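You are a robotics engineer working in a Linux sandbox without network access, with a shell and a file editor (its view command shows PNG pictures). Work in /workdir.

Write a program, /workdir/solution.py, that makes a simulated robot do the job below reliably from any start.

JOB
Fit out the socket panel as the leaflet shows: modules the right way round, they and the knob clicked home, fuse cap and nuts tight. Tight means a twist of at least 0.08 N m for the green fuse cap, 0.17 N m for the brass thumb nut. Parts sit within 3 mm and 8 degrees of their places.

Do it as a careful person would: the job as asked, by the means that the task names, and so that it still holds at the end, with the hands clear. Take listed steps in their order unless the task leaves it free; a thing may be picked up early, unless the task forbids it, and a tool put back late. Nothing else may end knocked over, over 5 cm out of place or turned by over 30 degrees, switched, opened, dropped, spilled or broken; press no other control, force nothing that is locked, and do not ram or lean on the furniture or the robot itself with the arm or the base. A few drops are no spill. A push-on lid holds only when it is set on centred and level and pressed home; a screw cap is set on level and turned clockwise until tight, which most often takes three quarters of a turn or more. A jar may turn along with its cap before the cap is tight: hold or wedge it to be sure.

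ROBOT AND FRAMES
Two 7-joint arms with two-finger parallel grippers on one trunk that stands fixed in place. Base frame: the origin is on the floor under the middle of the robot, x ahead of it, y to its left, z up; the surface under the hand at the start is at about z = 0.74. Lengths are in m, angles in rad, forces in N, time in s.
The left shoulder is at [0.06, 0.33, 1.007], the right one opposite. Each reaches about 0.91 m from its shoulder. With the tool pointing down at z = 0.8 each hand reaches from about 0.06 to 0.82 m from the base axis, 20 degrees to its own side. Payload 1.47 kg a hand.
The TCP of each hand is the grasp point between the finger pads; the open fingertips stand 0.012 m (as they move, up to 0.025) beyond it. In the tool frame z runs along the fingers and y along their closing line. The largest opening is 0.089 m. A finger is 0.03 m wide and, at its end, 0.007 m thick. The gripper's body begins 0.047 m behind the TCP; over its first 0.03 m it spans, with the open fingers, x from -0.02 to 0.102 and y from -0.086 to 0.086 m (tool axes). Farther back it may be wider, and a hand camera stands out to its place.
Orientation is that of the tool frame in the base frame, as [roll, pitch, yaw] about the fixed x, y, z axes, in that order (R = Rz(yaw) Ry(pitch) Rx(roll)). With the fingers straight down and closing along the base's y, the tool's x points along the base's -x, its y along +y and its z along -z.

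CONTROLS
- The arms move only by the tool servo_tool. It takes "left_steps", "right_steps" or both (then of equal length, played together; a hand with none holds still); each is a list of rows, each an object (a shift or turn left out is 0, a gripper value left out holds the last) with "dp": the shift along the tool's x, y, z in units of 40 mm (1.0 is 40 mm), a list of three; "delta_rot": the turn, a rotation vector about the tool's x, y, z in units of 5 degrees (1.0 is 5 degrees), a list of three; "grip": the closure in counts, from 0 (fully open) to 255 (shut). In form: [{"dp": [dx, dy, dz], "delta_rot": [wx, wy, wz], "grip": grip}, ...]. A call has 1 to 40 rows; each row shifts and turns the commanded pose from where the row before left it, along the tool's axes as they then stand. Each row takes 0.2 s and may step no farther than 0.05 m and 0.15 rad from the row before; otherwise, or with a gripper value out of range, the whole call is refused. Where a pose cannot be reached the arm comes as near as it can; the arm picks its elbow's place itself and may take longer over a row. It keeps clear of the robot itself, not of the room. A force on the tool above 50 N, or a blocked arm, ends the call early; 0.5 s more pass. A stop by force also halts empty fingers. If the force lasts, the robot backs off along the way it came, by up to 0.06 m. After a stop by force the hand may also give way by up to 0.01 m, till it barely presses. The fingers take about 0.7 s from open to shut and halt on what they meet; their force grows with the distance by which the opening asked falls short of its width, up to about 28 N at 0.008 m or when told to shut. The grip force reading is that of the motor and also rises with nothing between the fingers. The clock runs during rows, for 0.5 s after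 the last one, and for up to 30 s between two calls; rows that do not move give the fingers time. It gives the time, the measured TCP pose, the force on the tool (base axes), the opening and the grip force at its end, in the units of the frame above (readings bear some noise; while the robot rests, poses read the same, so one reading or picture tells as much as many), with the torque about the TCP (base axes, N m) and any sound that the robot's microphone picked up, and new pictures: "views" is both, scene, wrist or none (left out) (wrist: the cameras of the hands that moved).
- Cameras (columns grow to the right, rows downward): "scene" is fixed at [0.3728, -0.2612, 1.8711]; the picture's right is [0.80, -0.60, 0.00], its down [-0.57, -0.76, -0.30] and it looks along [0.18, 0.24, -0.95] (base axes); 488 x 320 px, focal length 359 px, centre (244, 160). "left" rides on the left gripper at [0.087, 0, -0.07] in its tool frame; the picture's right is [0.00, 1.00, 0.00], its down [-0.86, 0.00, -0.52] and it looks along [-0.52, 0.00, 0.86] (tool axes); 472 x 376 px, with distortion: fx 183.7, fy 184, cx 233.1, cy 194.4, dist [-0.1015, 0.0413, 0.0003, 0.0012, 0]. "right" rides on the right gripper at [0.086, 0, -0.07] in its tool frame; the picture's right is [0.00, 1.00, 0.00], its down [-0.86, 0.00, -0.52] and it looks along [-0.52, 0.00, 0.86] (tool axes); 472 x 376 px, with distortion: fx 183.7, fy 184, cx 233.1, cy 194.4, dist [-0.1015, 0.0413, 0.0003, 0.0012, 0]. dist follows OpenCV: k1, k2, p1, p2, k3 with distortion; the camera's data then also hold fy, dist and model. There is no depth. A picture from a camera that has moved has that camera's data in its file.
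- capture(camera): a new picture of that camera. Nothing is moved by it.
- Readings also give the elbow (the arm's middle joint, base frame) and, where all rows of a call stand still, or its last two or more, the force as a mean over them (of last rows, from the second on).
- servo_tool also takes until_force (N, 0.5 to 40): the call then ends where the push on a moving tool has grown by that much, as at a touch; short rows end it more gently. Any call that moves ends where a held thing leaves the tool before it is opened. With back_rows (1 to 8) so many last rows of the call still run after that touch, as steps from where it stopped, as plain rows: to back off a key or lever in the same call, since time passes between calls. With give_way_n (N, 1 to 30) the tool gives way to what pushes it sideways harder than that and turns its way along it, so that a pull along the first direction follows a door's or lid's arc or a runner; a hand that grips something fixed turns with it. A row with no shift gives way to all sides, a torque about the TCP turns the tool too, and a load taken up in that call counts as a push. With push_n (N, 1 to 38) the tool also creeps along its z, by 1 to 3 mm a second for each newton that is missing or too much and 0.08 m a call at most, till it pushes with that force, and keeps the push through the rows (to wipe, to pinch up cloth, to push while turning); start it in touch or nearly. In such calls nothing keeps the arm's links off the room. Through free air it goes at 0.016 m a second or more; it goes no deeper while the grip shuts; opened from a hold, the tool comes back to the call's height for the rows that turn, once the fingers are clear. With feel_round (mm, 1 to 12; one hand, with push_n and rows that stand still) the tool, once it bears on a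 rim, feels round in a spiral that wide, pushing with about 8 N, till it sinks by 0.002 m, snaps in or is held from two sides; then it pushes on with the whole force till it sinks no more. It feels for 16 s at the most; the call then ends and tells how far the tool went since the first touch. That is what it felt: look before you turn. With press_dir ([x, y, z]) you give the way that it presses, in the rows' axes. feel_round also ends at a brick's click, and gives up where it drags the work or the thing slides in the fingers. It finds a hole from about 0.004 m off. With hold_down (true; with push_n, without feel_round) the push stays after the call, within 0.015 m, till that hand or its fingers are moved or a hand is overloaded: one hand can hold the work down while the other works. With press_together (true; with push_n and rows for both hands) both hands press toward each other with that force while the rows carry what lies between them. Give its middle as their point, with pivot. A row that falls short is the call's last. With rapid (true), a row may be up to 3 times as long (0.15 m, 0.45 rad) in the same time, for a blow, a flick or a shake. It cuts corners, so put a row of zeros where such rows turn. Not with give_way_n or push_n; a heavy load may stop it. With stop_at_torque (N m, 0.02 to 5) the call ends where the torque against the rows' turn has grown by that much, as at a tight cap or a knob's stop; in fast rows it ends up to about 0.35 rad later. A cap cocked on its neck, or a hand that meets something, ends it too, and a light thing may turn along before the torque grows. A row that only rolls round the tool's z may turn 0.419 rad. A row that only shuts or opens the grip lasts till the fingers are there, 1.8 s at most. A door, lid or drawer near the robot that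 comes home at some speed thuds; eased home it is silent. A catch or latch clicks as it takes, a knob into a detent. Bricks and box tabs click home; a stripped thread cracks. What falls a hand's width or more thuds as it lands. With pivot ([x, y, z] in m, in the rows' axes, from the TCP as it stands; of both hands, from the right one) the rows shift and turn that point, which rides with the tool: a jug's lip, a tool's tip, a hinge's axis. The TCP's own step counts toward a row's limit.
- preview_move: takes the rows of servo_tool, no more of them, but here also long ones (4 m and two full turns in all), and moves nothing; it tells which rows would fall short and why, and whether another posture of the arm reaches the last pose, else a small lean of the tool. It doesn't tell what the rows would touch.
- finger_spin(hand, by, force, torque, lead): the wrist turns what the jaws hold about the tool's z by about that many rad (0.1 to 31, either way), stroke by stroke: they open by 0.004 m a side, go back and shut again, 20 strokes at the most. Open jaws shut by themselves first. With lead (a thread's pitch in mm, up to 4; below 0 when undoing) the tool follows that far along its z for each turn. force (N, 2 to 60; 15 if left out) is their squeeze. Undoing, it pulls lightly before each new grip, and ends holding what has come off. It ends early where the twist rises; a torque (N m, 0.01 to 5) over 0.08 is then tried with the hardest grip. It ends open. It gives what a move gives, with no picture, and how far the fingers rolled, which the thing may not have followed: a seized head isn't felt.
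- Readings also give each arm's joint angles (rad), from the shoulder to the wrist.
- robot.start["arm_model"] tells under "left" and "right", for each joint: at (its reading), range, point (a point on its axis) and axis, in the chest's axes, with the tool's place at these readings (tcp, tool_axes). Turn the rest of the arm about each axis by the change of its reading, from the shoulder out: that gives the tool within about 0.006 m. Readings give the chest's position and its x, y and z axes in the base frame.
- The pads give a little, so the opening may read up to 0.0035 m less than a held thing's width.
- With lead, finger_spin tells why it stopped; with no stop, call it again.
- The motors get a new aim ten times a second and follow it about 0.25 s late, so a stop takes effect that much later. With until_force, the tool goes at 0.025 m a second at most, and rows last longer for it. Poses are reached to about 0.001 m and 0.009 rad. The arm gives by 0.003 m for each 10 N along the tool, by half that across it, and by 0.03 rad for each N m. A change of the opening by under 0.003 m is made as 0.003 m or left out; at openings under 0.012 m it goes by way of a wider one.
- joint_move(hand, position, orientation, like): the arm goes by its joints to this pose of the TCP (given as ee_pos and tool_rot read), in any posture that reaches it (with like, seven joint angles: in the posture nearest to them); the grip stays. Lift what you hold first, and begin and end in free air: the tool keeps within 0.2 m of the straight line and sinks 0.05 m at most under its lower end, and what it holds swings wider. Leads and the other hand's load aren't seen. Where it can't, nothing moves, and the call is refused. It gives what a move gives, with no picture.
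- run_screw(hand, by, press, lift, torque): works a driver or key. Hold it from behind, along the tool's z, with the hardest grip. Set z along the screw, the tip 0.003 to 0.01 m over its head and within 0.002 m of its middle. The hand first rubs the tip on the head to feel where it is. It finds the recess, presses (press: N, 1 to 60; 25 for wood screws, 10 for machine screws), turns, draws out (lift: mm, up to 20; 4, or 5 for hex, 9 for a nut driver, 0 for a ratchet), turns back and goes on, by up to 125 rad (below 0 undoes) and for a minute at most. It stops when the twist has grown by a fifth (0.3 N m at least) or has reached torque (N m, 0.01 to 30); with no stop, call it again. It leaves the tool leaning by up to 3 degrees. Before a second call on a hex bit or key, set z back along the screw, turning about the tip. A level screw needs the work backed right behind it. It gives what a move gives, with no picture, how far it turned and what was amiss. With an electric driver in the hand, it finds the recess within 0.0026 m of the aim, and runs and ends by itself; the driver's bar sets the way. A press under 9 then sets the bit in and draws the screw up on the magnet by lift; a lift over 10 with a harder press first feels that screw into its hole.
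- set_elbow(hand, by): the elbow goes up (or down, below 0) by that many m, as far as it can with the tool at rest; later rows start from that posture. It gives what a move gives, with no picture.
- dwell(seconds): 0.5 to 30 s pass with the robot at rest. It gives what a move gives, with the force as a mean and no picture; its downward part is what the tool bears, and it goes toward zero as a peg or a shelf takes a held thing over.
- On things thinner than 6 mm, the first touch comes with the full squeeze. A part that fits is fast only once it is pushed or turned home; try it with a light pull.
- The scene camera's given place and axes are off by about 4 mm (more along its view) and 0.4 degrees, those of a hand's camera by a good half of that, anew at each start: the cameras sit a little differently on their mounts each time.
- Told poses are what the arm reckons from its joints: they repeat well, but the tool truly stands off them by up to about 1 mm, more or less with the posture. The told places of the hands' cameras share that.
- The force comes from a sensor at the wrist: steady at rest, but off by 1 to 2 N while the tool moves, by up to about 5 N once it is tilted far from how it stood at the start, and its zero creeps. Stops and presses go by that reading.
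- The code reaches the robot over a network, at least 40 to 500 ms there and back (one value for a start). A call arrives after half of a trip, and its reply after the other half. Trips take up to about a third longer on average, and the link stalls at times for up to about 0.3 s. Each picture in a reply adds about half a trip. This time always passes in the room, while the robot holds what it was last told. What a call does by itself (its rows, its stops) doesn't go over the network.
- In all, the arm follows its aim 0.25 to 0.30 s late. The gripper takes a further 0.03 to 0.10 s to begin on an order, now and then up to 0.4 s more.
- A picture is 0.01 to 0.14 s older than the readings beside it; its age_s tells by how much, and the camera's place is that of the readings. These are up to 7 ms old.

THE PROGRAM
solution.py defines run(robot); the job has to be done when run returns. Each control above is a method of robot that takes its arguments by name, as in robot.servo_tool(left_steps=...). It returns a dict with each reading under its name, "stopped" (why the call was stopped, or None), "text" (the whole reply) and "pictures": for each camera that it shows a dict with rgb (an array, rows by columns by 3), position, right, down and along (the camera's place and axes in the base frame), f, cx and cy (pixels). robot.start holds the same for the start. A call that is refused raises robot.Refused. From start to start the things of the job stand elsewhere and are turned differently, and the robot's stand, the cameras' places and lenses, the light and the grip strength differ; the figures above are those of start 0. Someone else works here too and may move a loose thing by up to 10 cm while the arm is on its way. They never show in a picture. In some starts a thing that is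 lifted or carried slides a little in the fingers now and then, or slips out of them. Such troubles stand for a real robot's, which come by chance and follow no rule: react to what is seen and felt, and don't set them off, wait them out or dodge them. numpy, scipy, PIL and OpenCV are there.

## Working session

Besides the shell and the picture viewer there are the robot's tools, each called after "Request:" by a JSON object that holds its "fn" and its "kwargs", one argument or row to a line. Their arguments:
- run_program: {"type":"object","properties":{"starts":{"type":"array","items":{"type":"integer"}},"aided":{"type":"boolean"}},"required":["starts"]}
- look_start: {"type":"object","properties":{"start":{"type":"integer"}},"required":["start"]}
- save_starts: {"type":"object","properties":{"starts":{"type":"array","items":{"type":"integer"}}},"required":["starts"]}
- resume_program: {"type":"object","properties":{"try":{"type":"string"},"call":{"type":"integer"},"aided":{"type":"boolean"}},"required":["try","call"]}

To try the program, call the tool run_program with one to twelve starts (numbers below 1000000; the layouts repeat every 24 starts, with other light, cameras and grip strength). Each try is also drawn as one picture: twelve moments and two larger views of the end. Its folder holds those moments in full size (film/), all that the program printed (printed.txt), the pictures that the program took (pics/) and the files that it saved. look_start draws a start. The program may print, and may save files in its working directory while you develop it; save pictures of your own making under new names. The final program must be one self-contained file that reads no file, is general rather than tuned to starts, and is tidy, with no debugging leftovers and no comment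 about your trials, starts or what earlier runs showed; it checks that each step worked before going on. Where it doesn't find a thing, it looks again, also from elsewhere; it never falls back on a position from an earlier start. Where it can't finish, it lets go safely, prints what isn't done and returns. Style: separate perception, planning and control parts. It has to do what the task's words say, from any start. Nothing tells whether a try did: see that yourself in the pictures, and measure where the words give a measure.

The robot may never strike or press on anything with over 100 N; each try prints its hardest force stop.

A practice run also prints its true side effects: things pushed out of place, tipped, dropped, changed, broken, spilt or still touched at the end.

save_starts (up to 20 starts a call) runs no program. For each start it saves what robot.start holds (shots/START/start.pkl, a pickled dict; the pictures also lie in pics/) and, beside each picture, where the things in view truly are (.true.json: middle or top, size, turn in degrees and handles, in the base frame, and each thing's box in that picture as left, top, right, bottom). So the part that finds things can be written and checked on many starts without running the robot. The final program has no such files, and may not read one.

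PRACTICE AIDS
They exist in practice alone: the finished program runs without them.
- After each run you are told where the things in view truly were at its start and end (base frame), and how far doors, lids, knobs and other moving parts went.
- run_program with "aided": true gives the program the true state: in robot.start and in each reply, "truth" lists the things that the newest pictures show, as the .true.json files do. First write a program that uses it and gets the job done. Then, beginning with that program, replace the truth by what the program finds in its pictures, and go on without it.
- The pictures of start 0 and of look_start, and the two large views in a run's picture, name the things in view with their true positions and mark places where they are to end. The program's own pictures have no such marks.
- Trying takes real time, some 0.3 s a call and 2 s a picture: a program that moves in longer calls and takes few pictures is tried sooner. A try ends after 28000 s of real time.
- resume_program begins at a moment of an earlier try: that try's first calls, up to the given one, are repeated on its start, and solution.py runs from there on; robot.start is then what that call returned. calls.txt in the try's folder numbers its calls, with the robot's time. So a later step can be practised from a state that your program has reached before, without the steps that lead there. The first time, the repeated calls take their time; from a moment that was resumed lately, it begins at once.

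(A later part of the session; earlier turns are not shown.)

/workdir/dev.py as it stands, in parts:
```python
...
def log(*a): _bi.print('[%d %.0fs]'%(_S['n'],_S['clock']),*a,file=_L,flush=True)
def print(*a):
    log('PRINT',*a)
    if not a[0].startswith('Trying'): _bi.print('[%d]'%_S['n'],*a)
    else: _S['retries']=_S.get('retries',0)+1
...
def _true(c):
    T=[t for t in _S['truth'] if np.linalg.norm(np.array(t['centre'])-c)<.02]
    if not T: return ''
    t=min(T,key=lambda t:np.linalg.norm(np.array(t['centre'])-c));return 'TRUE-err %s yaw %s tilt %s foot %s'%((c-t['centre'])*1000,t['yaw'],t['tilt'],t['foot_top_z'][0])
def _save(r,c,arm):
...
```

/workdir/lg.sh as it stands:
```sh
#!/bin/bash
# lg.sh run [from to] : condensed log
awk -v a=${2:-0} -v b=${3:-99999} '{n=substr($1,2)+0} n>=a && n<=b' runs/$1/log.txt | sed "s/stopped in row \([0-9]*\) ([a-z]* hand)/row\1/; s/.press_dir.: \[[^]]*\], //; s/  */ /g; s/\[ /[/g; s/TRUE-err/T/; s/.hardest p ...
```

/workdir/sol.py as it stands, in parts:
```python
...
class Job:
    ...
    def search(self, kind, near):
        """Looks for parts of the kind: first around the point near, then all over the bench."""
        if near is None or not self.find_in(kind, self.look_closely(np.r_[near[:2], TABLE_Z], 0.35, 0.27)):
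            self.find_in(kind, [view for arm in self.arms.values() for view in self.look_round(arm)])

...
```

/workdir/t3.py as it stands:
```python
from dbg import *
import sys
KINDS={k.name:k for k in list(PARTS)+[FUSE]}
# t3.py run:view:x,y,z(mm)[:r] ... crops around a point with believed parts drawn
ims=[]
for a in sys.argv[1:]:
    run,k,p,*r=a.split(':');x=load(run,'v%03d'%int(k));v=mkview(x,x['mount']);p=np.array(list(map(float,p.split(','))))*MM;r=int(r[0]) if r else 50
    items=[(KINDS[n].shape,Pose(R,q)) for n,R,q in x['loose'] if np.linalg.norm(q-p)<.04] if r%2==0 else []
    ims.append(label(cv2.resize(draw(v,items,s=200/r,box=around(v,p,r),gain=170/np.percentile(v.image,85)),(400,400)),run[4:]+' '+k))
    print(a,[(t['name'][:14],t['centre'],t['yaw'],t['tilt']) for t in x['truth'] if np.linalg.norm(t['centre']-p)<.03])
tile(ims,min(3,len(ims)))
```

Request:
{"fn": "run_program", "kwargs": {
  "starts": [16],
  "aided": true
}}

```text
start 16: the program ran to its end; ended at 4449 s after 2062 calls; force stops 0; side effects: none; picture: runs/022_start16/film.png
truly, at the start (base frame, m): white cartridge fuse middle [0.738, 0.206, 0.76], turned 80.0 degrees; narrow cover plate middle [0.695, -0.043, 0.756], turned -92.0 degrees; wide cover plate middle [0.775, -0.045, 0.756], turned -92.0 degrees; white socket module middle [0.465, -0.406, 0.756], turned -88.0 degrees; white socket module middle [0.42, -0.336, 0.756], turned -89.0 degrees; white socket module middle [0.537, -0.377, 0.756], turned -80.0 degrees; grey charger module middle [0.612, -0.45, 0.756], turned 108.0 degrees; blue timer module middle [0.677, -0.289, 0.761], turned -99.0 degrees; white switch module middle [0.397, 0.169, 0.757], turned -113.0 degrees; white switch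 module middle [0.521, 0.337, 0.751], turned -71.0 degrees; white switch module middle [0.487, 0.184, 0.751], turned 24.0 degrees; white switch module middle [0.525, 0.248, 0.757], turned -89.0 degrees; red switch module middle [0.673, 0.21, 0.757], turned -72.0 degrees; amber pilot light middle [0.874, 0.296, 0.749], turned -54.0 degrees; black timer knob middle [0.593, -0.537, 0.748], turned -110.0 degrees; green fuse cap middle [0.736, 0.301, 0.754], turned 72.0 degrees
truly, at the end (base frame, m): white cartridge fuse middle [0.649, -0.133, 0.743], turned -68.0 degrees; narrow cover plate middle [0.561, -0.08, 0.793], turned -90.0 degrees; wide cover plate middle [0.775, -0.045, 0.756], turned -91.0 degrees; white socket module middle [0.596, -0.165, 0.77], turned -90.0 degrees; white socket module middle [0.596, -0.051, 0.77], turned -89.0 degrees; white socket module middle [0.596, -0.108, 0.77], turned -89.0 degrees; grey charger module middle [0.596, -0.222, 0.77], turned -89.0 degrees; blue timer module middle [0.596, 0.006, 0.775], turned -90.0 degrees; white switch module middle [0.529, -0.222, 0.771], turned -91.0 degrees; white switch module middle [0.529, -0.051, 0.771], turned -90.0 degrees; white switch module middle [0.529, -0.165, 0.771], turned -90.0 degrees; white switch module middle [0.529, -0.108, 0.771], turned -90.0 degrees; red switch module middle [0.529, 0.063, 0.771], turned -90.0 degrees; amber pilot light middle [0.529, 0.006, 0.771], turned -46.0 degrees; black timer knob middle [0.596, 0.006, 0.796], turned -97.0 degrees; green fuse cap middle [0.596, 0.063, 0.793], turned 72.0 degrees
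[1352] SKIP the fuse at 142 mm in the wide row could not be fitted
[1809] SKIP the narrow plate at 0 mm in the narrow row could not be fitted
[1826] SKIP the wide plate is out of reach
[2022] SKIP the thumb nut is out of reach
[2039] SKIP the thumb nut is out of reach
[2056] Stopping: end of experiment.
[2057] Not fitted: fuse, narrow plate, wide plate, thumb nut, thumb nut.
done 15 calls 2057 views 437 clock 4448.4 real 3434 elbow y -0.405 retries 50
```

```bash
cd /workdir; grep "=====\|DROPPED\|FOUND\|MISSED\|PRINT\|PERCHED" runs/022_start16/log.txt | sed 's/  */ /g; s/array(//g; s/TRUE-err/T/; s/^\[\([0-9]*\) [0-9]*s\]/\1/' | grep -v "on purpose" | cut -c1-190 | head -150
```

```text
30 ===== the socket at 28 mm in the wide row real 60
42 DROPPED socket at [ -68.9 -193.4 0. ]
50 FOUND socket [([ 447.8, -290.2, 761. ]), '0.66', False, 'T [0.8 0.8 0. ] yaw -26.0 tilt 90 foot 0.74')] UNKNOWN []
86 ===== the socket at -28 mm in the wide row real 148
99 DROPPED socket at [34.4 17.4 0. ]
118 PERCHED 0.14 [833.3 92.5 754.1] tilt 157 
134 PERCHED 0.15 [ 825.5 -149.1 764. ] tilt 10 
134 FOUND socket [] UNKNOWN [([0.597, -0.066, 0.802], -77.0, 0)]
134 MISSED socket {'name': 'white socket module', 'centre': [0.597, -0.066, 0.802], 'size': [0.042, 0.042, 0.032], 'yaw': -77.0, 'tilt': 0, 'foot_top_z': [0.786, 0.818]}
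141 PERCHED 0.41 [596.7 -64.8 801.4] tilt 1 T [-0.3 1.2 -0.6] yaw -77.0 tilt 0 foot 0.786
166 FOUND socket [([402.1, 0.3, 756. ]), '0.47', False, 'T [ 0.1 1.3 -0. ] yaw -45.0 tilt 0 foot 0.74')] UNKNOWN []
183 ===== the socket at -86 mm in the wide row real 301
196 DROPPED socket at [ 53.6 -186.6 0. ]
211 PERCHED 0.51 [ 652. -274.5 780.5] tilt 133 T [ 1. 0.5 -0.5] yaw -97.0 tilt 132 foot 0.752
211 FOUND socket [([ 652. , -274.5, 780.5]), '0.51', True, 'T [ 1. 0.5 -0.5] yaw -97.0 tilt 132 foot 0.752')] UNKNOWN [([0.651, -0.275, 0.781], -97.0, 132)]
235 FOUND socket [([418.1, 15.4, 756. ]), '0.60', False, '')] UNKNOWN [([0.403, -0.001, 0.768], -45.0, 133)]
235 MISSED socket {'name': 'white socket module', 'centre': [0.403, -0.001, 0.768], 'size': [0.042, 0.042, 0.032], 'yaw': -45.0, 'tilt': 133, 'foot_top_z': [0.739, 0.796]}
243 PERCHED 0.40 [413.2 9.7 754.8] tilt 6 T [ 10.2 10.7 -13.2] yaw -45.0 tilt 133 foot 0.739
266 FOUND socket [([402.7, 0.7, 756. ]), '0.59', False, 'T [-0.3 1.7 -0. ] yaw -45.0 tilt 180 foot 0.74')] UNKNOWN []
320 ===== the charger at -142 mm in the wide row real 514
332 DROPPED charger at [ 31.3 -143.8 0. ]
362 FOUND charger [] UNKNOWN [([0.589, -0.23, 0.786], 101.0, 0)]
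362 MISSED charger {'name': 'grey charger module', 'centre': [0.589, -0.23, 0.786], 'size': [0.042, 0.042, 0.032], 'yaw': 101.0, 'tilt': 0, 'foot_top_z': [0.77, 0.802]}
371 PERCHED 0.33 [ 590.4 -229.6 786. ] tilt 1 T [1.4 0.4 0. ] yaw 101.0 tilt 0 foot 0.77
395 FOUND charger [([403.5, 1.6, 756. ]), '0.32', False, 'T [ 0.5 1.6 -0. ] yaw -135.0 tilt 0 foot 0.74')] UNKNOWN []
436 PRINT Trying again: the charger at -142 mm in the wide row did not go in.
452 FOUND charger [([418.1, 15.3, 756. ]), '0.33', False, 'T [ 1.1 1.3 -0. ] yaw -45.0 tilt 0 foot 0.74')] UNKNOWN []
470 ===== the timer at 86 mm in the wide row real 761
482 DROPPED timer at [39. 82.8 0. ]
498 PERCHED 0.52 [593.8 11.2 786.5] tilt 136 T [ 4.4 7.3 -6.1] yaw -65.0 tilt 42 foot 0.753
498 FOUND timer [([593.8, 11.2, 786.5]), '0.52', True, 'T [ 4.4 7.3 -6.1] yaw -65.0 tilt 42 foot 0.753')] UNKNOWN [([0.591, 0.007, 0.789], -65.0, 42)]
505 PRINT Trying again: the fingers did not close on the timer as planned.
523 PERCHED 0.48 [595.5 2.1 784.7] tilt 31 T [0.5 1.6 1. ] yaw -90.0 tilt 34 foot 0.754
523 FOUND timer [([595.5, 2.1, 784.7]), '0.48', True, 'T [0.5 1.6 1. ] yaw -90.0 tilt 34 foot 0.754')] UNKNOWN [([0.593, -0.001, 0.788], -90.0, 34)]
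547 FOUND timer [([402.4, 10.1, 756. ]), '0.55', False, 'T [ 0.4 1.1 -0. ] yaw -45.0 tilt 0 foot 0.74')] UNKNOWN []
565 ===== the white switch at -142 mm in the narrow row real 918
593 DROPPED white switch at [-54.7 88.6 0. ]
604 FOUND white switch [([251.9, 520.9, 751. ]), '0.32', False, '')] UNKNOWN [([0.507, 0.009, 0.787], -128.0, 0)]
604 MISSED white switch {'name': 'white switch module', 'centre': [0.507, 0.009, 0.787], 'size': [0.022, 0.032, 0.035], 'yaw': -128.0, 'tilt': 0, 'foot_top_z': [0.77, 0.805]}
612 PERCHED 0.57 [507.7 9.7 785.3] tilt 1 T [0.7 0.7 0.2] yaw -128.0 tilt 0 foot 0.77
635 FOUND white switch [([404. , 0.3, 755.5]), '0.35', False, 'T [-0. 2.3 0.4] yaw -135.0 tilt 0 foot 0.74')] UNKNOWN []
654 ===== the white switch at -86 mm in the narrow row real 1057
686 DROPPED white switch at [ 58.4 173.6 0. ]
697 FOUND white switch [([971.4, 152.2, 756. ]), '0.34', False, '')] UNKNOWN [([0.63, 0.093, 0.787], 83.0, 0)]
697 MISSED white switch {'name': 'white switch module', 'centre': [0.63, 0.093, 0.787], 'size': [0.022, 0.032, 0.035], 'yaw': 83.0, 'tilt': 0, 'foot_top_z': [0.77, 0.805]}
704 PERCHED 0.47 [629.3 93.1 786. ] tilt 0 T [-0.7 0. 0.9] yaw 83.0 tilt 0 foot 0.77
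727 FOUND white switch [([402.3, 0.8, 755.5]), '0.44', False, 'T [0.3 1.8 0.4] yaw 60.0 tilt 0 foot 0.74')] UNKNOWN []
746 ===== the white switch at -28 mm in the narrow row real 1212
759 DROPPED white switch at [ 14.1 -64.8 0. ]
777 PERCHED 0.13 [835.9 61.8 745.1] tilt 95 
791 FOUND white switch [] UNKNOWN [([0.54, -0.134, 0.786], 175.0, 90)]
791 MISSED white switch {'name': 'white switch module', 'centre': [0.54, -0.134, 0.786], 'size': [0.022, 0.032, 0.035], 'yaw': 175.0, 'tilt': 90, 'foot_top_z': [0.77, 0.802]}
798 PERCHED 0.35 [ 540. -134.7 786.2] tilt 1 T [-0. -0.7 2.1] yaw 175.0 tilt 90 foot 0.77
821 FOUND white switch [([402.2, 0.3, 756. ]), '0.53', False, 'T [ 0.5 1.7 -0. ] yaw 136.0 tilt 90 foot 0.74')] UNKNOWN []
860 ===== the white switch at 28 mm in the narrow row real 1395
910 DROPPED white switch at [ 18.5 -166.4 0. ]
918 FOUND white switch [([ 521.7, -423.5, 751. ]), '0.55', False, 'T [ 1.7 0.8 -0. ] yaw 59.0 tilt 90 foot 0.74')] UNKNOWN []
930 PRINT Trying again: the right arm was stopped (right hand): the held thing left the tool.
938 FOUND white switch [([ 523.6, -316.5, 755.5]), '0.38', False, 'T [1.6 0.5 0.5] yaw -66.0 tilt 0 foot 0.74')] UNKNOWN []
955 ===== the pilot light at 86 mm in the narrow row real 1530
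1012 ===== the red switch at 142 mm in the narrow row real 1617
1024 DROPPED red switch at [-31.8 145.3 0. ]
1043 PERCHED 0.58 [522. 54.2 780.6] tilt 90 T [ 1.7 4. -0.4] yaw -170.0 tilt 90 foot 0.77
1043 FOUND red switch [([522. , 54.2, 780.6]), '0.58', True, 'T [ 1.7 4. -0.4] yaw -170.0 tilt 90 foot 0.77')] UNKNOWN [([0.521, 0.052, 0.781], -170.0, 90)]
1068 FOUND red switch [([403.6, 0.7, 751. ]), '0.62', False, 'T [-0.8 0.3 -0. ] yaw 45.0 tilt 90 foot 0.74')] UNKNOWN []
1104 ===== the timer knob at 86 mm in the wide row real 1750
1116 DROPPED timer knob at [-61.4 32.1 0. ]
1126 FOUND timer knob [([421.7, -43.8, 748. ]), '0.63', False, 'T [-0.3 1.2 -0. ] yaw -109.0 tilt 0 foot 0.74')] UNKNOWN []
1144 ===== the fuse at 142 mm in the wide row real 1810
1156 DROPPED fuse at [ 66.3 -54. 0. ]
1164 FOUND fuse [([ 920.8, -101.1, 743. ]), '0.36', False, '')] UNKNOWN [([0.649, -0.133, 0.743], -68.0, 90)]
1164 MISSED fuse {'name': 'white cartridge fuse', 'centre': [0.649, -0.133, 0.743], 'size': [0.006, 0.006, 0.032], 'yaw': -68.0, 'tilt': 90, 'foot_top_z': [0.739, 0.747]}
1170 PERCHED 0.20 [ 652. -137.3 734.2] tilt 52 T [ 3. -4.3 -8.8] yaw -68.0 tilt 90 foot 0.739
1176 PRINT Trying again: the fingers met something on their way to the fuse.
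1184 FOUND fuse [([ 650.8, -132.6, 743. ]), '0.35', False, 'T [1.8 0.4 0. ] yaw -68.0 tilt 90 foot 0.739')] UNKNOWN []
1187 PRINT Trying again: the fuse has been moved.
1194 PRINT Trying again: the fuse has been moved.
1201 PRINT Trying again: the fuse has been moved.
1219 FOUND fuse [([911.8, 212.4, 743. ]), '0.40', False, '')] UNKNOWN [([0.649, -0.133, 0.743], -68.0, 90)]
1219 MISSED fuse {'name': 'white cartridge fuse', 'centre': [0.649, -0.133, 0.743], 'size': [0.006, 0.006, 0.032], 'yaw': -68.0, 'tilt': 90, 'foot_top_z': [0.739, 0.747]}
1225 PERCHED 0.11 [ 655.1 -129.9 743.6] tilt 87 T [6.1 3.1 0.6] yaw -68.0 tilt 90 foot 0.739
1225 PRINT Trying again: the fuse is not where it was.
1242 PERCHED 0.17 [840.3 54.3 743.5] tilt 80 
1250 PERCHED 0.20 [819.7 10.9 756.6] tilt 160 
1258 PERCHED 0.15 [818. -4.2 780.7] tilt 82 
1258 FOUND fuse [] UNKNOWN [([0.649, -0.133, 0.743], -68.0, 90)]
1258 MISSED fuse {'name': 'white cartridge fuse', 'centre': [0.649, -0.133, 0.743], 'size': [0.006, 0.006, 0.032], 'yaw': -68.0, 'tilt': 90, 'foot_top_z': [0.739, 0.747]}
1264 PERCHED 0.10 [ 654.3 -129.3 740. ] tilt 121 T [ 5.3 3.7 -3. ] yaw -68.0 tilt 90 foot 0.739
1271 PRINT Trying again: the fingers did not close on the fuse as planned.
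1281 FOUND fuse [([ 649.3, -132.6, 743. ]), '0.41', False, 'T [0.3 0.4 0. ] yaw -68.0 tilt 90 foot 0.739')] UNKNOWN []
1285 PRINT Trying again: the fuse has been moved.
1293 PRINT Trying again: the fuse has been moved.
1301 PRINT Trying again: the fuse has been moved.
1308 PRINT Trying again: the fuse has been moved.
1318 PRINT Trying again: the right arm falls short of its goal.
1319 PRINT Trying again: the right arm was stopped in row 2 (right hand): the held thing left the tool.
1323 PRINT Trying again: the fuse has been moved.
1331 PRINT Trying again: the fuse has been moved.
1346 FOUND fuse [([544.3, 482.4, 743. ]), '0.36', False, '')] UNKNOWN [([0.649, -0.133, 0.743], -68.0, 90)]
1346 MISSED fuse {'name': 'white cartridge fuse', 'centre': [0.649, -0.133, 0.743], 'size': [0.006, 0.006, 0.032], 'yaw': -68.0, 'tilt': 90, 'foot_top_z': [0.739, 0.747]}
1352 PERCHED 0.11 [ 655.1 -129.4 742.2] tilt 117 T [ 6.1 3.6 -0.8] yaw -68.0 tilt 90 foot 0.739
1352 PRINT Trying again: the fuse is not where it was.
1352 PRINT SKIP the fuse at 142 mm in the wide row could not be fitted
1371 PERCHED 0.19 [ 714.5 -247.5 772.6] tilt 159 
1380 PERCHED 0.17 [ 833.9 -155.7 746.1] tilt 91 
1389 PERCHED 0.17 [ 835. -159.4 746. ] tilt 86 
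1389 FOUND fuse [] UNKNOWN [([0.649, -0.133, 0.743], -68.0, 90)]
1389 MISSED fuse {'name': 'white cartridge fuse', 'centre': [0.649, -0.133, 0.743], 'size': [0.006, 0.006, 0.032], 'yaw': -68.0, 'tilt': 90, 'foot_top_z': [0.739, 0.747]}
1395 PERCHED 0.09 [ 647.8 -131.9 740.2] tilt 83 T [-1.2 1.1 -2.8] yaw -68.0 tilt 90 foot 0.739
1395 ===== the fuse cap at 142 mm in the wide row real 2236
1410 DROPPED fuse cap at [119.6 181.8 0. ]
1418 FOUND fuse cap [([667.7, 107.8, 752.4]), '0.41', False, 'T [-0.3 -0.2 0.4] yaw 87.0 tilt 90 foot 0.74')] UNKNOWN []
1463 ===== the narrow plate at 0 mm in the narrow row real 2365
1467 PRINT Trying again: the narrow plate has been moved.
1475 FOUND fuse [([ 650.8, -131.1, 743. ]), '0.42', False, 'T [1.8 1.9 0. ] yaw -68.0 tilt 90 foot 0.739')] UNKNOWN []
1487 DROPPED narrow plate at [5. 4.8 0. ]
1498 FOUND narrow plate [] UNKNOWN [([0.566, -0.082, 0.789], -89.0, 44)]
1498 MISSED narrow plate {'name': 'narrow cover plate', 'centre': [0.566, -0.082, 0.789], 'size': [0.41, 0.046, 0.008], 'yaw': -89.0, 'tilt': 44, 'foot_top_z': [0.77, 0.808]}
1512 PRINT Trying again: the fingers did not close on the narrow plate as planned.
1522 FOUND narrow plate [] UNKNOWN [([0.567, -0.08, 0.793], -89.0, 90)]
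1522 MISSED narrow plate {'name': 'narrow cover plate', 'centre': [0.567, -0.08, 0.793], 'size': [0.41, 0.046, 0.008], 'yaw': -89.0, 'tilt': 90, 'foot_top_z': [0.77, 0.816]}
1535 PRINT Trying again: the fingers did not close on the narrow plate as planned.
1543 FOUND narrow plate [] UNKNOWN [([0.567, -0.08, 0.793], -89.0, 90)]
1543 MISSED narrow plate {'name': 'narrow cover plate', 'centre': [0.567, -0.08, 0.793], 'size': [0.41, 0.046, 0.008], 'yaw': -89.0, 'tilt': 90, 'foot_top_z': [0.77, 0.816]}
1557 PRINT Trying again: the fingers did not close on the narrow plate as planned.
1565 FOUND narrow plate [] UNKNOWN [([0.567, -0.08, 0.793], -89.0, 90)]
1565 MISSED narrow plate {'name': 'narrow cover plate', 'centre': [0.567, -0.08, 0.793], 'size': [0.41, 0.046, 0.008], 'yaw': -89.0, 'tilt': 90, 'foot_top_z': [0.77, 0.816]}
1580 PRINT Trying again: the fingers did not close on the narrow plate as planned.
1590 FOUND narrow plate [] UNKNOWN [([0.566, -0.08, 0.793], -89.0, 90)]
1590 MISSED narrow plate {'name': 'narrow cover plate', 'centre': [0.566, -0.08, 0.793], 'size': [0.41, 0.046, 0.008], 'yaw': -89.0, 'tilt': 90, 'foot_top_z': [0.77, 0.816]}
1603 PRINT Trying again: the fingers did not close on the narrow plate as planned.
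1611 FOUND narrow plate [] UNKNOWN [([0.566, -0.08, 0.793], -89.0, 90)]
1611 MISSED narrow plate {'name': 'narrow cover plate', 'centre': [0.566, -0.08, 0.793], 'size': [0.41, 0.046, 0.008], 'yaw': -89.0, 'tilt': 90, 'foot_top_z': [0.77, 0.816]}
1623 PRINT Trying again: the fingers did not close on the narrow plate as planned.
1634 FOUND narrow plate [] UNKNOWN [([0.565, -0.08, 0.793], -89.0, 90)]
1634 MISSED narrow plate {'name': 'narrow cover plate', 'centre': [0.565, -0.08, 0.793], 'size': [0.41, 0.046, 0.008], 'yaw': -89.0, 'tilt': 90, 'foot_top_z': [0.77, 0.816]}
1647 PRINT Trying again: the fingers did not close on the narrow plate as planned.
1656 FOUND narrow plate [] UNKNOWN [([0.565, -0.08, 0.793], -89.0, 90)]
1656 MISSED narrow plate {'name': 'narrow cover plate', 'centre': [0.565, -0.08, 0.793], 'size': [0.41, 0.046, 0.008], 'yaw': -89.0, 'tilt': 90, 'foot_top_z': [0.77, 0.816]}
1669 PRINT Trying again: the fingers did not close on the narrow plate as planned.
1677 FOUND narrow plate [] UNKNOWN [([0.564, -0.08, 0.793], -89.0, 90)]
1677 MISSED narrow plate {'name': 'narrow cover plate', 'centre': [0.564, -0.08, 0.793], 'size': [0.41, 0.046, 0.008], 'yaw': -89.0, 'tilt': 90, 'foot_top_z': [0.77, 0.816]}
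1690 PRINT Trying again: the fingers did not close on the narrow plate as planned.
1699 FOUND narrow plate [] UNKNOWN [([0.564, -0.079, 0.793], -89.0, 90)]
1699 MISSED narrow plate {'name': 'narrow cover plate', 'centre': [0.564, -0.079, 0.793], 'size': [0.41, 0.046, 0.008], 'yaw': -89.0, 'tilt': 90, 'foot_top_z': [0.77, 0.816]}
1713 PRINT Trying again: the fingers did not close on the narrow plate as planned.
1722 FOUND narrow plate [] UNKNOWN [([0.563, -0.08, 0.793], -89.0, 90)]
1722 MISSED narrow plate {'name': 'narrow cover plate', 'centre': [0.563, -0.08, 0.793], 'size': [0.41, 0.046, 0.008], 'yaw': -89.0, 'tilt': 90, 'foot_top_z': [0.77, 0.816]}
1736 PRINT Trying again: the fingers did not close on the narrow plate as planned.
1746 FOUND narrow plate [] UNKNOWN [([0.564, -0.08, 0.793], -89.0, 90)]
```

```bash
cd /workdir; grep "=====\|DROPPED\|FOUND\|MISSED\|PRINT\|PERCHED" runs/022_start16/log.txt | sed 's/  */ /g; s/array(//g; s/TRUE-err/T/; s/^\[\([0-9]*\) [0-9]*s\]/\1/' | grep -v "on purpose" | cut -c1-190 | awk '$1>1800'; grep -n "PERCHES" runs/022_start16/log.txt | sed 's/\.0//g' | cut -c1-170 | head -32
```

```text
1809 PRINT Trying again: the fingers did not close on the narrow plate as planned.
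1809 PRINT SKIP the narrow plate at 0 mm in the narrow row could not be fitted
1819 FOUND narrow plate [] UNKNOWN [([0.562, -0.08, 0.793], -89.0, 90)]
1819 MISSED narrow plate {'name': 'narrow cover plate', 'centre': [0.562, -0.08, 0.793], 'size': [0.41, 0.046, 0.008], 'yaw': -89.0, 'tilt': 90, 'foot_top_z': [0.77, 0.816]}
1826 ===== the wide plate at 0 mm in the wide row real 2904
1826 PRINT SKIP the wide plate is out of reach
1834 FOUND narrow plate [] UNKNOWN [([0.562, -0.08, 0.793], -89.0, 90)]
1834 MISSED narrow plate {'name': 'narrow cover plate', 'centre': [0.562, -0.08, 0.793], 'size': [0.41, 0.046, 0.008], 'yaw': -89.0, 'tilt': 90, 'foot_top_z': [0.77, 0.816]}
1841 ===== the thumb nut at -190 mm in the narrow row real 2930
1854 DROPPED thumb nut at [38.7 -1. 0. ]
1863 FOUND thumb nut [([ 686.9, -271.3, 746.5]), '0.34', False, '')] UNKNOWN []
1908 ===== the thumb nut at -190 mm in the wide row real 3090
1920 DROPPED thumb nut at [35.2 84.5 0. ]
1937 PERCHED 0.53 [598.5 5.6 810.5] tilt 4 T [ 2.5 -0.4 14.5] yaw -97.0 tilt 0 foot 0.788
1937 FOUND thumb nut [([598.5, 5.6, 810.5]), '0.53', True, 'T [ 2.5 -0.4 14.5] yaw -97.0 tilt 0 foot 0.788')] UNKNOWN []
1960 FOUND thumb nut [([403.3, 1. , 746.5]), '0.66', False, '')] UNKNOWN []
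1970 PRINT Trying again: the right arm was stopped (right hand): the held thing left the tool.
1978 FOUND thumb nut [([440.8, -31.7, 746.5]), '0.59', False, '')] UNKNOWN []
2022 ===== the thumb nut at 190 mm in the narrow row real 3339
2022 PRINT SKIP the thumb nut is out of reach
2031 FOUND narrow plate [] UNKNOWN [([0.561, -0.08, 0.793], -90.0, 90)]
2031 MISSED narrow plate {'name': 'narrow cover plate', 'centre': [0.561, -0.08, 0.793], 'size': [0.41, 0.046, 0.008], 'yaw': -90.0, 'tilt': 90, 'foot_top_z': [0.77, 0.816]}
2039 ===== the thumb nut at 190 mm in the wide row real 3383
2039 PRINT SKIP the thumb nut is out of reach
2049 FOUND narrow plate [] UNKNOWN [([0.561, -0.08, 0.793], -90.0, 90)]
2049 MISSED narrow plate {'name': 'narrow cover plate', 'centre': [0.561, -0.08, 0.793], 'size': [0.41, 0.046, 0.008], 'yaw': -90.0, 'tilt': 90, 'foot_top_z': [0.77, 0.816]}
2056 PRINT Stopping: end of experiment.
2057 PRINT Not fitted: fuse, narrow plate, wide plate, thumb nut, thumb nut.
172:[109 225s] PERCHES [22, 23, 24] [[828, 78, 790], [603, -84, 785], [823, -157, 795], [770, 171, 780]]
187:[118 248s] PERCHES [25, 26, 27] [[653, 141, 795], [818, 161, 785], [803, -229, 775], [850, -442, 780]]
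200:[125 266s] PERCHES [28, 29, 30] [[813, -24, 795], [823, 73, 790], [815, -134, 790], [420, 183, 815]]
216:[134 287s] PERCHES [31, 32, 33] [[808, 146, 785], [735, -384, 780], [850, -354, 785], [600, -327, 765]]
330:[205 434s] PERCHES [44, 45, 46] [[645, -272, 795], [443, 176, 745], [488, 46, 785], [493, -59, 800]]
340:[211 448s] PERCHES [47, 48, 49] [[648, -272, 785], [508, 253, 815], [498, 343, 790], [493, 116, 805]]
542:[342 709s] PERCHES [69, 70, 71] [[540, -194, 775], [530, -254, 790], [540, -57, 800], [550, 151, 745]]
554:[350 724s] PERCHES [72, 73, 74] [[585, 148, 745], [570, 81, 775], [538, -39, 790], [593, -552, 790]]
564:[356 740s] PERCHES [75, 76, 77] [[515, -7, 790], [553, 153, 745], [530, 73, 785], [543, -139, 780]]
574:[362 753s] PERCHES [78, 79, 80] [[625, -314, 745], [558, 91, 780], [540, -132, 775], [715, -349, 745]]
773:[492 1020s] PERCHES [99, 100, 101] [[588, 13, 785]]
783:[498 1033s] PERCHES [102, 103, 104] [[590, 11, 790]]
812:[515 1072s] PERCHES [105, 106, 107] [[590, 3, 790]]
826:[523 1090s] PERCHES [108, 109, 110] [[595, 1, 790]]
1209:[768 1594s] PERCHES [149, 150, 151] [[828, 56, 780], [540, -134, 800], [820, 23, 785], [818, -214, 785]]
1224:[777 1617s] PERCHES [152, 153, 154] [[645, 138, 785], [805, 173, 775], [645, 191, 770], [758, 308, 775]]
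1237:[784 1634s] PERCHES [155, 156, 157] [[815, -214, 785], [818, -29, 785], [820, -177, 785], [530, 361, 775]]
1249:[791 1650s] PERCHES [158, 159, 160] [[870, -324, 745], [815, 163, 770], [813, -254, 760], [640, 141, 780]]
1625:[1034 2108s] PERCHES [197, 198, 199] [[520, 53, 790]]
1641:[1043 2130s] PERCHES [200, 201, 202] [[520, 53, 785]]
1956:[1234 2499s] PERCHES [241, 242, 243] [[843, 53, 775], [828, 8, 785], [825, -12, 785], [825, -142, 785]]
1970:[1242 2521s] PERCHES [244, 245, 246] [[665, 143, 765], [655, 156, 750], [683, 176, 770], [703, 158, 780]]
1985:[1250 2540s] PERCHES [247, 248, 249] [[720, 243, 745], [740, 241, 745], [713, 218, 745], [680, 183, 755]]
2000:[1258 2557s] PERCHES [250, 251, 252] [[838, 91, 745], [830, 108, 750], [828, -147, 745], [718, 243, 745]]
2191:[1361 2787s] PERCHES [278, 279, 280] [[703, -254, 765], [825, -142, 785], [825, -172, 785], [825, -157, 785]]
2205:[1371 2813s] PERCHES [281, 282, 283] [[825, -174, 785], [825, -117, 785], [825, -99, 785], [825, -69, 785]]
2221:[1380 2835s] PERCHES [284, 285, 286] [[683, -264, 760], [710, -259, 760], [823, -57, 770], [823, -42, 780]]
2235:[1389 2855s] PERCHES [287, 288, 289] [[708, -267, 750], [678, -267, 745], [653, -307, 790], [725, -267, 780]]
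3121:[1930 4087s] PERCHES [409, 410, 411] [[600, 6, 810]]
3133:[1937 4102s] PERCHES [412, 413, 414] [[598, 6, 805]]
```

View /workdir/runs/022_start16/film.png

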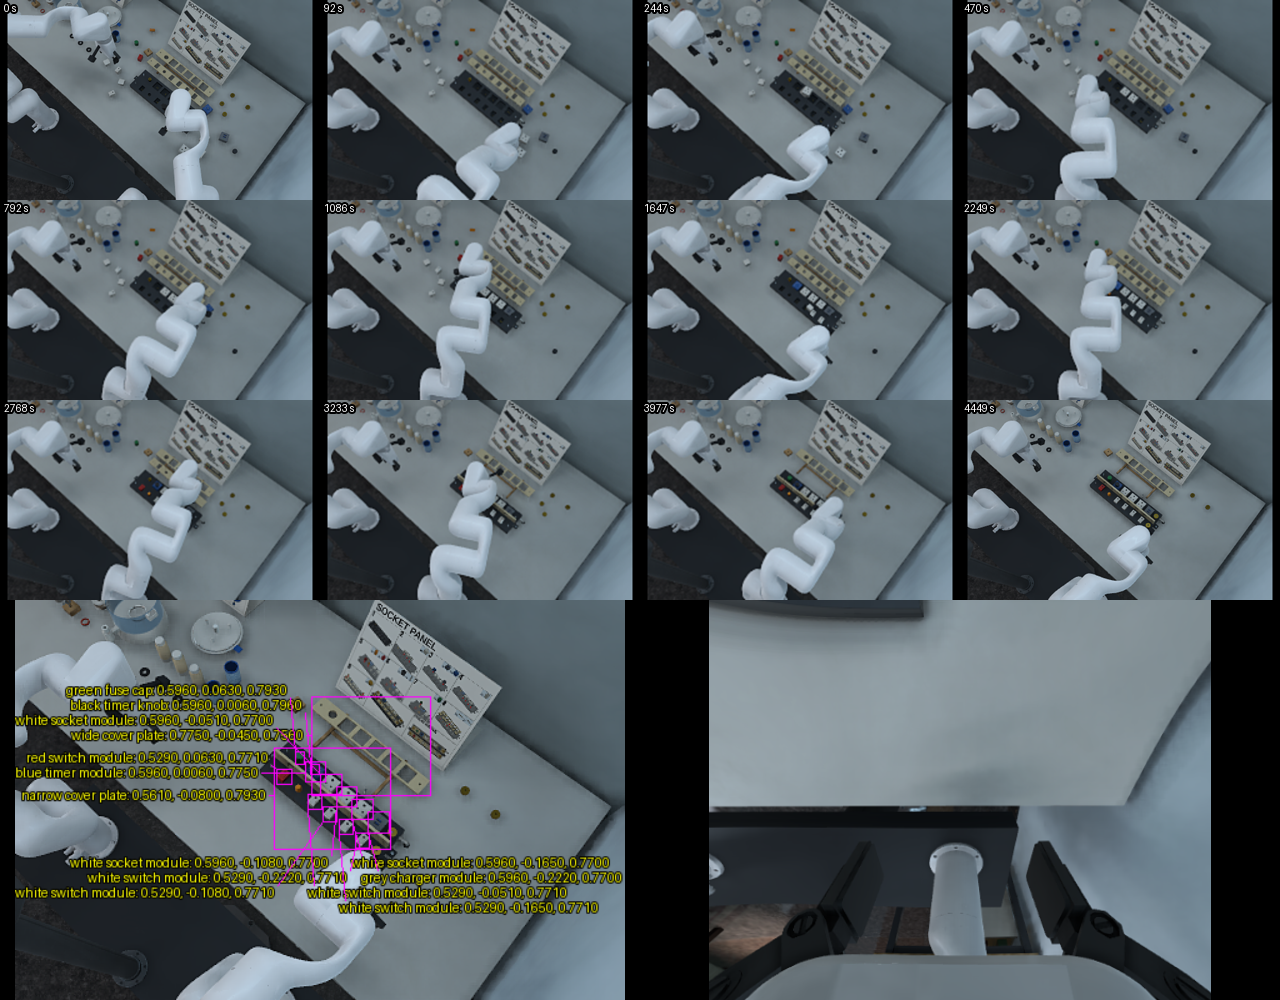

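```bash
cd /workdir; ./lg.sh 022_start16 211 243 | cut -c1-170 | grep -v "joint\|view"; echo; ./lg.sh 022_start16 395 440 | cut -c1-200| grep -v "joint"; echo; ./lg.sh 022_start16 1184 1219 | cut -c1-200| grep -v "joint"
```

```text
211 PERCHES [47, 48, 49] [[648.0, -272.0, 785.0], [508.0, 253.0, 815.0], [498.0, 343.0, 790.0], [493.0, 116.0, 805.0]]
211 PERCHED 0.51 [652. -274.5 780.5] tilt 133 T [1. 0.5 -0.5] yaw -97.0 tilt 132 foot 0.752
211 FOUND socket [(array([652. , -274.5, 780.5]), 0.51, True, T [1. 0.5 -0.5] yaw -97.0 tilt 132 foot 0.752)] UNKNOWN [([0.651, -0.275, 0.781], -97.0, 132)]
211 PLAN right (652.0 -274.5 812.1 tw-7 ln-0) w50/64 askew -> (402.8 0.0 799.8 tw45 ln-0) relay 0.02
215 r 6 {uf: 5} p [652.7 -274.4 812.1] F [-0.4 0.3 0.3] w63.9 
217 r 6 {uf: 7} p [652.2 -274.4 832. ] F [-0.5 0.3 -0.5] w43.7 
222 HELD 0.46 tool d [-0. 0.3 0. ] r [0. -0. 0.] T [-0.7 1.3 0.1] yaw -45.0 tilt 133 foot 0.77
223 r 6 {uf: 5} p [403.1 1.3 807.8] F [-0.1 0.5 0.1] w43.7 
224 r 7 {uf: 3} p [403.2 1.4 799.3] F [0.1 0.7 0.5] w43.7 [row7: TOUCH]
235 FOUND socket [(array([418.1, 15.4, 756. ]), 0.60, False, )] UNKNOWN [([0.403, -0.001, 0.768], -45.0, 133)]
235 MISSED socket {name: white socket module, centre: [0.403, -0.001, 0.768], size: [0.042, 0.042, 0.032], yaw: -45.0, tilt: 133, foot_top_z: [0.739, 0.796]}
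243 PERCHED 0.40 [413.2 9.7 754.8] tilt 6 T [10.2 10.7 -13.2] yaw -45.0 tilt 133 foot 0.739
243 PLAN left (413.2 9.7 777.4 tw-45 ln0) w48/62 askew -> (402.8 -0.0 781.6 tw-45 ln0) relay 0.01

395 view 87 left
395 FOUND charger [(array([403.5, 1.6, 756. ]), 0.32, False, T [0.5 1.6 -0. ] yaw -135.0 tilt 0 foot 0.74)] UNKNOWN []
395 PLAN right (403.5 1.6 783.1 tw-46 ln-0) w42/56 -> (596.4 -221.6 797.1 tw0 ln0) SEATS 0.34
399 view 88 right
399 AGAIN True 0.68/0.41 d[0.1 -0.1 -0. ] r[0.0, 0.0, 1.09] T [0.6 1.5 -0. ] yaw -135.0 tilt 0 foot 0.74
401 r 5 {uf: 5} p [403.9 1.4 783.1] F [-0.3 0.1 0.3] w55.9 
407 view 89 right
407 HELD 0.27 tool d [-7.4 -0. 0. ] r [-0. 0. 0.] T [-6.8 0.4 7.6] yaw -90.0 tilt 2 foot 0.777
407 PANEL [-0.2 0.2 -0. ] -0.18
411 r 13 {uf: 4} p [605. -221.2 820.8] F [-0.9 0. 0.4] w42.1 [row3: TOUCH]
411 OFFERED d[1.1 0.1 23.5] r[0.2, -0.57, -0.17]
412 r 5 {push_n: 10, feel_round: 4} p [607.9 -210.8 820.8] F [-0.2 1.5 6.8] w42.1 [the right went: [0.0019, 0.0103, 0.0002]]
413 r 8 {push_n: 1, gw: 1} p [606.2 -212.5 820.9] F [-0.6 0.2 0.3] w42.1 
418 view 90 right
418 HELD 0.25 tool d [-3.5 0. 0. ] r [0. 0. -0.] T [-10.5 -0.3 7.2] yaw -90.0 tilt 0 foot 0.779
418 PANEL [-0. 0.5 -0. ] -0.08
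422 r 12 {uf: 4} p [609.1 -220.5 820.7] F [-0.2 0.1 0.3] w42.1 [row3: TOUCH]
422 OFFERED d[1.6 0.6 23.4] r[0.03, -0.29, -0.39]
423 r 5 {push_n: 10, feel_round: 4} p [611.6 -212.9 820.5] F [-1.7 1.1 8.1] w42.1 [the right went: [0.002, 0.0076, 0.0]]
424 r 8 {push_n: 1, gw: 1} p [610.6 -214.1 820.4] F [-0.5 -0.2 0.4] w42.1 
429 view 91 right
429 HELD 0.26 tool d [-2.6 -0. 0. ] r [0. 0. -0.] T [-12.6 0.5 7.1] yaw -90.0 tilt 0 foot 0.779
429 PANEL [-0.2 0.4 0. ] -0.15
433 r 13 {uf: 4} p [611.6 -220.7 820.6] F [-0.8 -0.2 0.4] w42.1 [row3: TOUCH]
433 OFFERED d[1.6 0.4 23.3] r[0.02, -0.29, 0.09]
434 r 5 {push_n: 10, feel_round: 4} p [612.5 -220.3 820.3] F [-2.1 1.2 8.5] w42.1 [the right went: [-0.0002, 0.0003, -0.0003]]
435 r 8 {push_n: 1, gw: 1} p [610.5 -220.5 820.3] F [-0.3 0.2 0.7] w42.1 
436 PRINT Trying again: the charger at -142 mm in the wide row did not go in.
440 view 92 right
440 HELD 0.26 tool d [-7.2 -0. 0. ] r [0. -0. -0.] 

1184 view 227 right
1184 FOUND fuse [(array([650.8, -132.6, 743. ]), 0.35, False, T [1.8 0.4 0. ] yaw -68.0 tilt 90 foot 0.739)] UNKNOWN []
1184 PLAN right (656.5 -128.4 768.8 tw36 ln20) w6/15 -> (372.7 7.1 768.8 tw90 ln20) relay 11.99
1187 view 228 right
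1187 AGAIN True 0.06/0.01 d[26.6 42.2 0. ] r[0.0, -0.0, -84.0] 
1187 PRINT Trying again: the fuse has been moved.
1191 view 229 right
1191 AGAIN True 0.07/0.07 d[34.5 -20.4 0. ] r[-0.0, 0.0, 48.0] 
1191 ORIENT True [1. 0. 0.] [0. 0. -1.]
1191 PLAN right (713.9 -120.0 765.2 tw91 ln-0) w32/46 -> (372.8 0.0 765.2 tw15 ln-0) relay 11.79
1194 view 230 right
1194 AGAIN True 0.15/0.00 d[23.8 -13.5 -0. ] r[0.0, 0.0, -40.04] 
1194 PRINT Trying again: the fuse has been moved.
1198 view 231 right
1198 AGAIN True 0.11/0.14 d[6.9 -38.6 0. ] r[0.0, 0.0, 0.0] 
1198 ORIENT True [0.8 -0.6 -0. ] [-0. 0. -1.]
1198 PLAN right (731.5 -181.4 769.2 tw-9 ln40) w21/35 askew -> (375.4 -10.0 769.2 tw105 ln40) relay 11.69
1201 view 232 right
1201 AGAIN True 0.00/0.00 d[36.3 12.3 -0. ] r[-0.0, -0.0, 38.58] 
1201 PRINT Trying again: the fuse has been moved.
1205 view 233 right
1205 AGAIN True 0.16/0.13 d[17.3 -47.9 0. ] r[-0.0, 0.0, 42.0] 
1205 ORIENT True [0.7 0.7 0. ] [0. 0. -1.]
1205 PLAN right (793.9 -196.9 769.3 tw-48 ln30) w32/46 -> (404.0 0.0 769.3 tw180 ln30) relay 14.74
1209 view 234 right
1209 AGAIN False 0.11/0.06 d[0. 0. 0.] r[0.0, 0.0, 0.0] 
1212 view 235 right
1216 view 236 left
1219 view 237 right
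1219 FOUND fuse [(array([911.8, 212.4, 743. ]), 0.40, False, )] UNKNOWN [([0.649, -0.133, 0.743], -68.0, 90)]
1219 MISSED fuse {name: white cartridge fuse, centre: [0.649, -0.133, 0.743], size: [0.006, 0.006, 0.032], yaw: -68.0, tilt: 90, foot_top_z: [0.739, 0.747]}
```

```bash
cd /workdir; cat > th.py <<'E'
import re,glob,collections,numpy as np
S=collections.defaultdict(list)
for f in sorted(glob.glob('runs/01[5-9]_*/log.txt')+glob.glob('runs/02*_*/log.txt')):
    seat=None;askew=False
    for l in open(f):
        if '=====' in l: seat=l.split('the ')[1].split(' at')[0]
        if 'PLAN' in l: askew='askew' in l;seats='SEATS' in l
        m=re.search(r'view (\d+)',l)
        if m: v=int(m.group(1))
        m=re.search(r'HELD (\S+) tool d \[(.*?)\] r \[(.*?)\] (TRUE-err \[(.*?)\].*tilt (\d+))?',l)
        if m and not askew:
            d=np.array(m.group(2).split(),float);T=np.array(m.group(5).split(),float) if m.group(5) else np.zeros(3)
            S[seat].append(float(m.group(1)))
            if np.linalg.norm(d)>2 or abs(T[2])>2.5 or np.linalg.norm(T[:2])>3.5: print(f[5:-8],v,seat,seats,m.group(1),d,m.group(3),'T',T,m.group(6))
for k,v in S.items(): print(k,len(v),np.percentile(v,[0,10,50,100]).round(2))
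E
python th.py
```

```text
015_start1 58 red switch False 0.58 [-0.  -0.1  0. ] -0. -0. -0. T [-1.3  1.  -2.8] 90
015_start1 60 red switch False 0.56 [-0.6 -0.1 -0. ]  0.  0. -0. T [-1.1 -0.3 -2.6] 90
015_start1 62 red switch False 0.60 [-0.1 -0.4  0. ] -0. -0. -0. T [-0.6  0.9 -2.6] 90
015_start1 66 red switch False 0.62 [-0.2 -0.2  0. ] -0. -0. -0. T [-1.3  0.2 -3. ] 90
015_start1 82 fuse True 0.53 [ 2.  -0.5 -0. ]  -0.  -16.6  -0.  T [ 2.3 -0.6  0. ] 1
015_start2 17 socket True 0.49 [ 1.1 -0.1  0. ] -0.  0.  0. T [ 0.6 -1.1  2.6] 0
015_start2 21 timer True 0.39 [ 0.  -0.2  3. ] -0.  0. -0. T [ 0.  -0.6  2.5] 1
015_start2 63 red switch False 0.39 [ 0.9 -0.   0. ]  0. -0. -0. T [0.5 0.2 4.5] 27
015_start2 68 timer knob True 0.40 [-2.  -0.2  0. ] -0.  0. -0. T [-0.6 -0.7  0.5] 0
015_start2 71 fuse True 0.60 [ 2.8  0.2 -0. ]  -0.  -10.2  -0.  T [ 3.2 -2.1  0.6] 15
015_start2 79 fuse cap True 0.53 [-0.1 -0.  -0. ] 0. 0. 0. T [-1.6  1.3 -3. ] 1
015_start3 44 timer knob False 0.38 [-2.2 -0.2 -0. ] -0. -0. -0. T [-0.6  0.1  0.1] 0
016_start1 11 fuse True 0.32 [-0.  -0.3  9.4] -0.  0. -0. T [ 2.8 -0.8 -9.6] 1
017_start10 53 timer knob True 0.38 [-2.   0.2  0. ] -0.  0. -0. T [-0.2 -0.8 -0.1] 0
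017_start11 71 red switch False 0.37 [ 2.  -0.3  0. ] -0.  0. -0. T [2.3 0.5 4.1] 91
017_start12 13 socket True 0.37 [2.2 0.1 0. ] -0. -0.  0. T [ 1.3 -0.2  2.1] 0
017_start12 73 wide plate False 0.43 [ 1.  -0.1  0.4] -0.   1.1  0.3 T [4.5 0.2 2.5] 12
017_start12 83 thumb nut True 0.42 [2.1 0.  0. ] -0.  0.  0. T [0. 0. 0.] None
017_start13 74 thumb nut True 0.43 [ 2.3 -0.1  0. ]  0.  0. -0. T [0. 0. 0.] None
017_start5 21 timer True 0.44 [ 1.7  0.2 -0. ] -0.  0.  0. T [-0.2  0.8  3.4] 0
017_start6 24 timer True 0.41 [2.1 0.  0. ]  0.  0. -0. T [0.6 2.2 5. ] 1
017_start7 52 timer knob True 0.38 [-2.3 -0.2  0. ] -0. -0. -0. T [-0.8 -0.8 -0.2] 0
017_start8 62 timer knob False 0.39 [-2.2 -0.1  0. ]  0.  0. -0. T [-0.7 -0.1 -0. ] 0
017_start8 90 thumb nut True 0.38 [-2.1 -0.1 -0. ]  0. -0.  0. T [0. 0. 0.] None
021_start5 1 timer knob False 0.43 [-3.2 -0.2  0. ] -0. -0.  0. T [-0.4 -1.2  0.1] 90
021_start5 48 fuse cap False 0.55 [-1.8 -0.  -0. ] -0.  0. -0. T [ 0.  -1.1 -2.6] 4
021_start5 74 fuse cap True 0.47 [-2.5 -0.2  0. ] -0. -0. -0. T [ 0.  -0.8 -1.8] 0
022_start16 89 charger True 0.27 [-7.4 -0.   0. ] -0.  0.  0. T [-6.8  0.4  7.6] 2
022_start16 90 charger True 0.25 [-3.5  0.   0. ]  0.  0. -0. T [-10.5  -0.3   7.2] 0
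022_start16 91 charger True 0.26 [-2.6 -0.   0. ]  0.  0. -0. T [-12.6   0.5   7.1] 0
022_start16 92 charger True 0.26 [-7.2 -0.   0. ]  0. -0. -0. T [0. 0. 0.] None
022_start16 116 timer True 0.33 [-0.   0.1  3.1] -0. -0.  0. T [-0.   0.8  1.9] 1
022_start16 217 timer knob True 0.39 [-2.3  0.   0. ] -0.  0.  0. T [-0.6  0.4 -0.2] 0
022_start16 298 fuse cap False 0.50 [-3.1  0.2 -0. ] 0. 0. 0. T [ 0.5  2.4 -1.9] 1
socket 51 [0.36 0.49 0.54 0.61]
charger 20 [0.25 0.26 0.48 0.56]
timer 18 [0.33 0.4  0.46 0.56]
white switch 94 [0.37 0.43 0.48 0.56]
pilot light 36 [0.47 0.5  0.54 0.66]
red switch 39 [0.37 0.45 0.52 0.62]
timer knob 22 [0.35 0.36 0.39 0.58]
fuse 16 [0.32 0.34 0.42 0.6 ]
fuse cap 39 [0.34 0.38 0.46 0.62]
narrow plate 16 [0.67 0.69 0.74 0.76]
wide plate 33 [0.43 0.64 0.71 0.81]
thumb nut 93 [0.37 0.43 0.49 0.72]
```

```bash
cd /workdir; python t3.py 022_start16:89:596,-222,794:71 022_start16:53:403,0,765:51 022_start16:54:403,0,765:51 022_start16:228:649,-133,743:81 022_start16:225:649,-133,743:51 022_start16:226:649,-133,743:51; grep -n "view" runs/022_start16/log.txt | awk '{print $1,$4}' | tr -d '[' | awk -F: '{print $2}' | awk '$1>1490 && $1<1530' | tr '\n' ' '
```

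```text
022_start16:89:596,-222,794:71 [('grey charger m', [0.596, -0.222, 0.794], -90.0, 2)]
022_start16:53:403,0,765:51 [('white socket m', [0.403, -0.001, 0.768], -45.0, 133)]
022_start16:54:403,0,765:51 [('white socket m', [0.403, -0.001, 0.768], -45.0, 133)]
022_start16:228:649,-133,743:81 [('white cartridg', [0.649, -0.133, 0.743], -68.0, 90)]
022_start16:225:649,-133,743:51 [('white cartridg', [0.649, -0.133, 0.743], -68.0, 90)]
022_start16:226:649,-133,743:51 [('white cartridg', [0.649, -0.133, 0.743], -68.0, 90)]
1491 306 1495 307 1498 308 1500 309 1502 310 1505 311 1516 312 1519 313 1522 314 1524 315 1526 316 1529 317 
```

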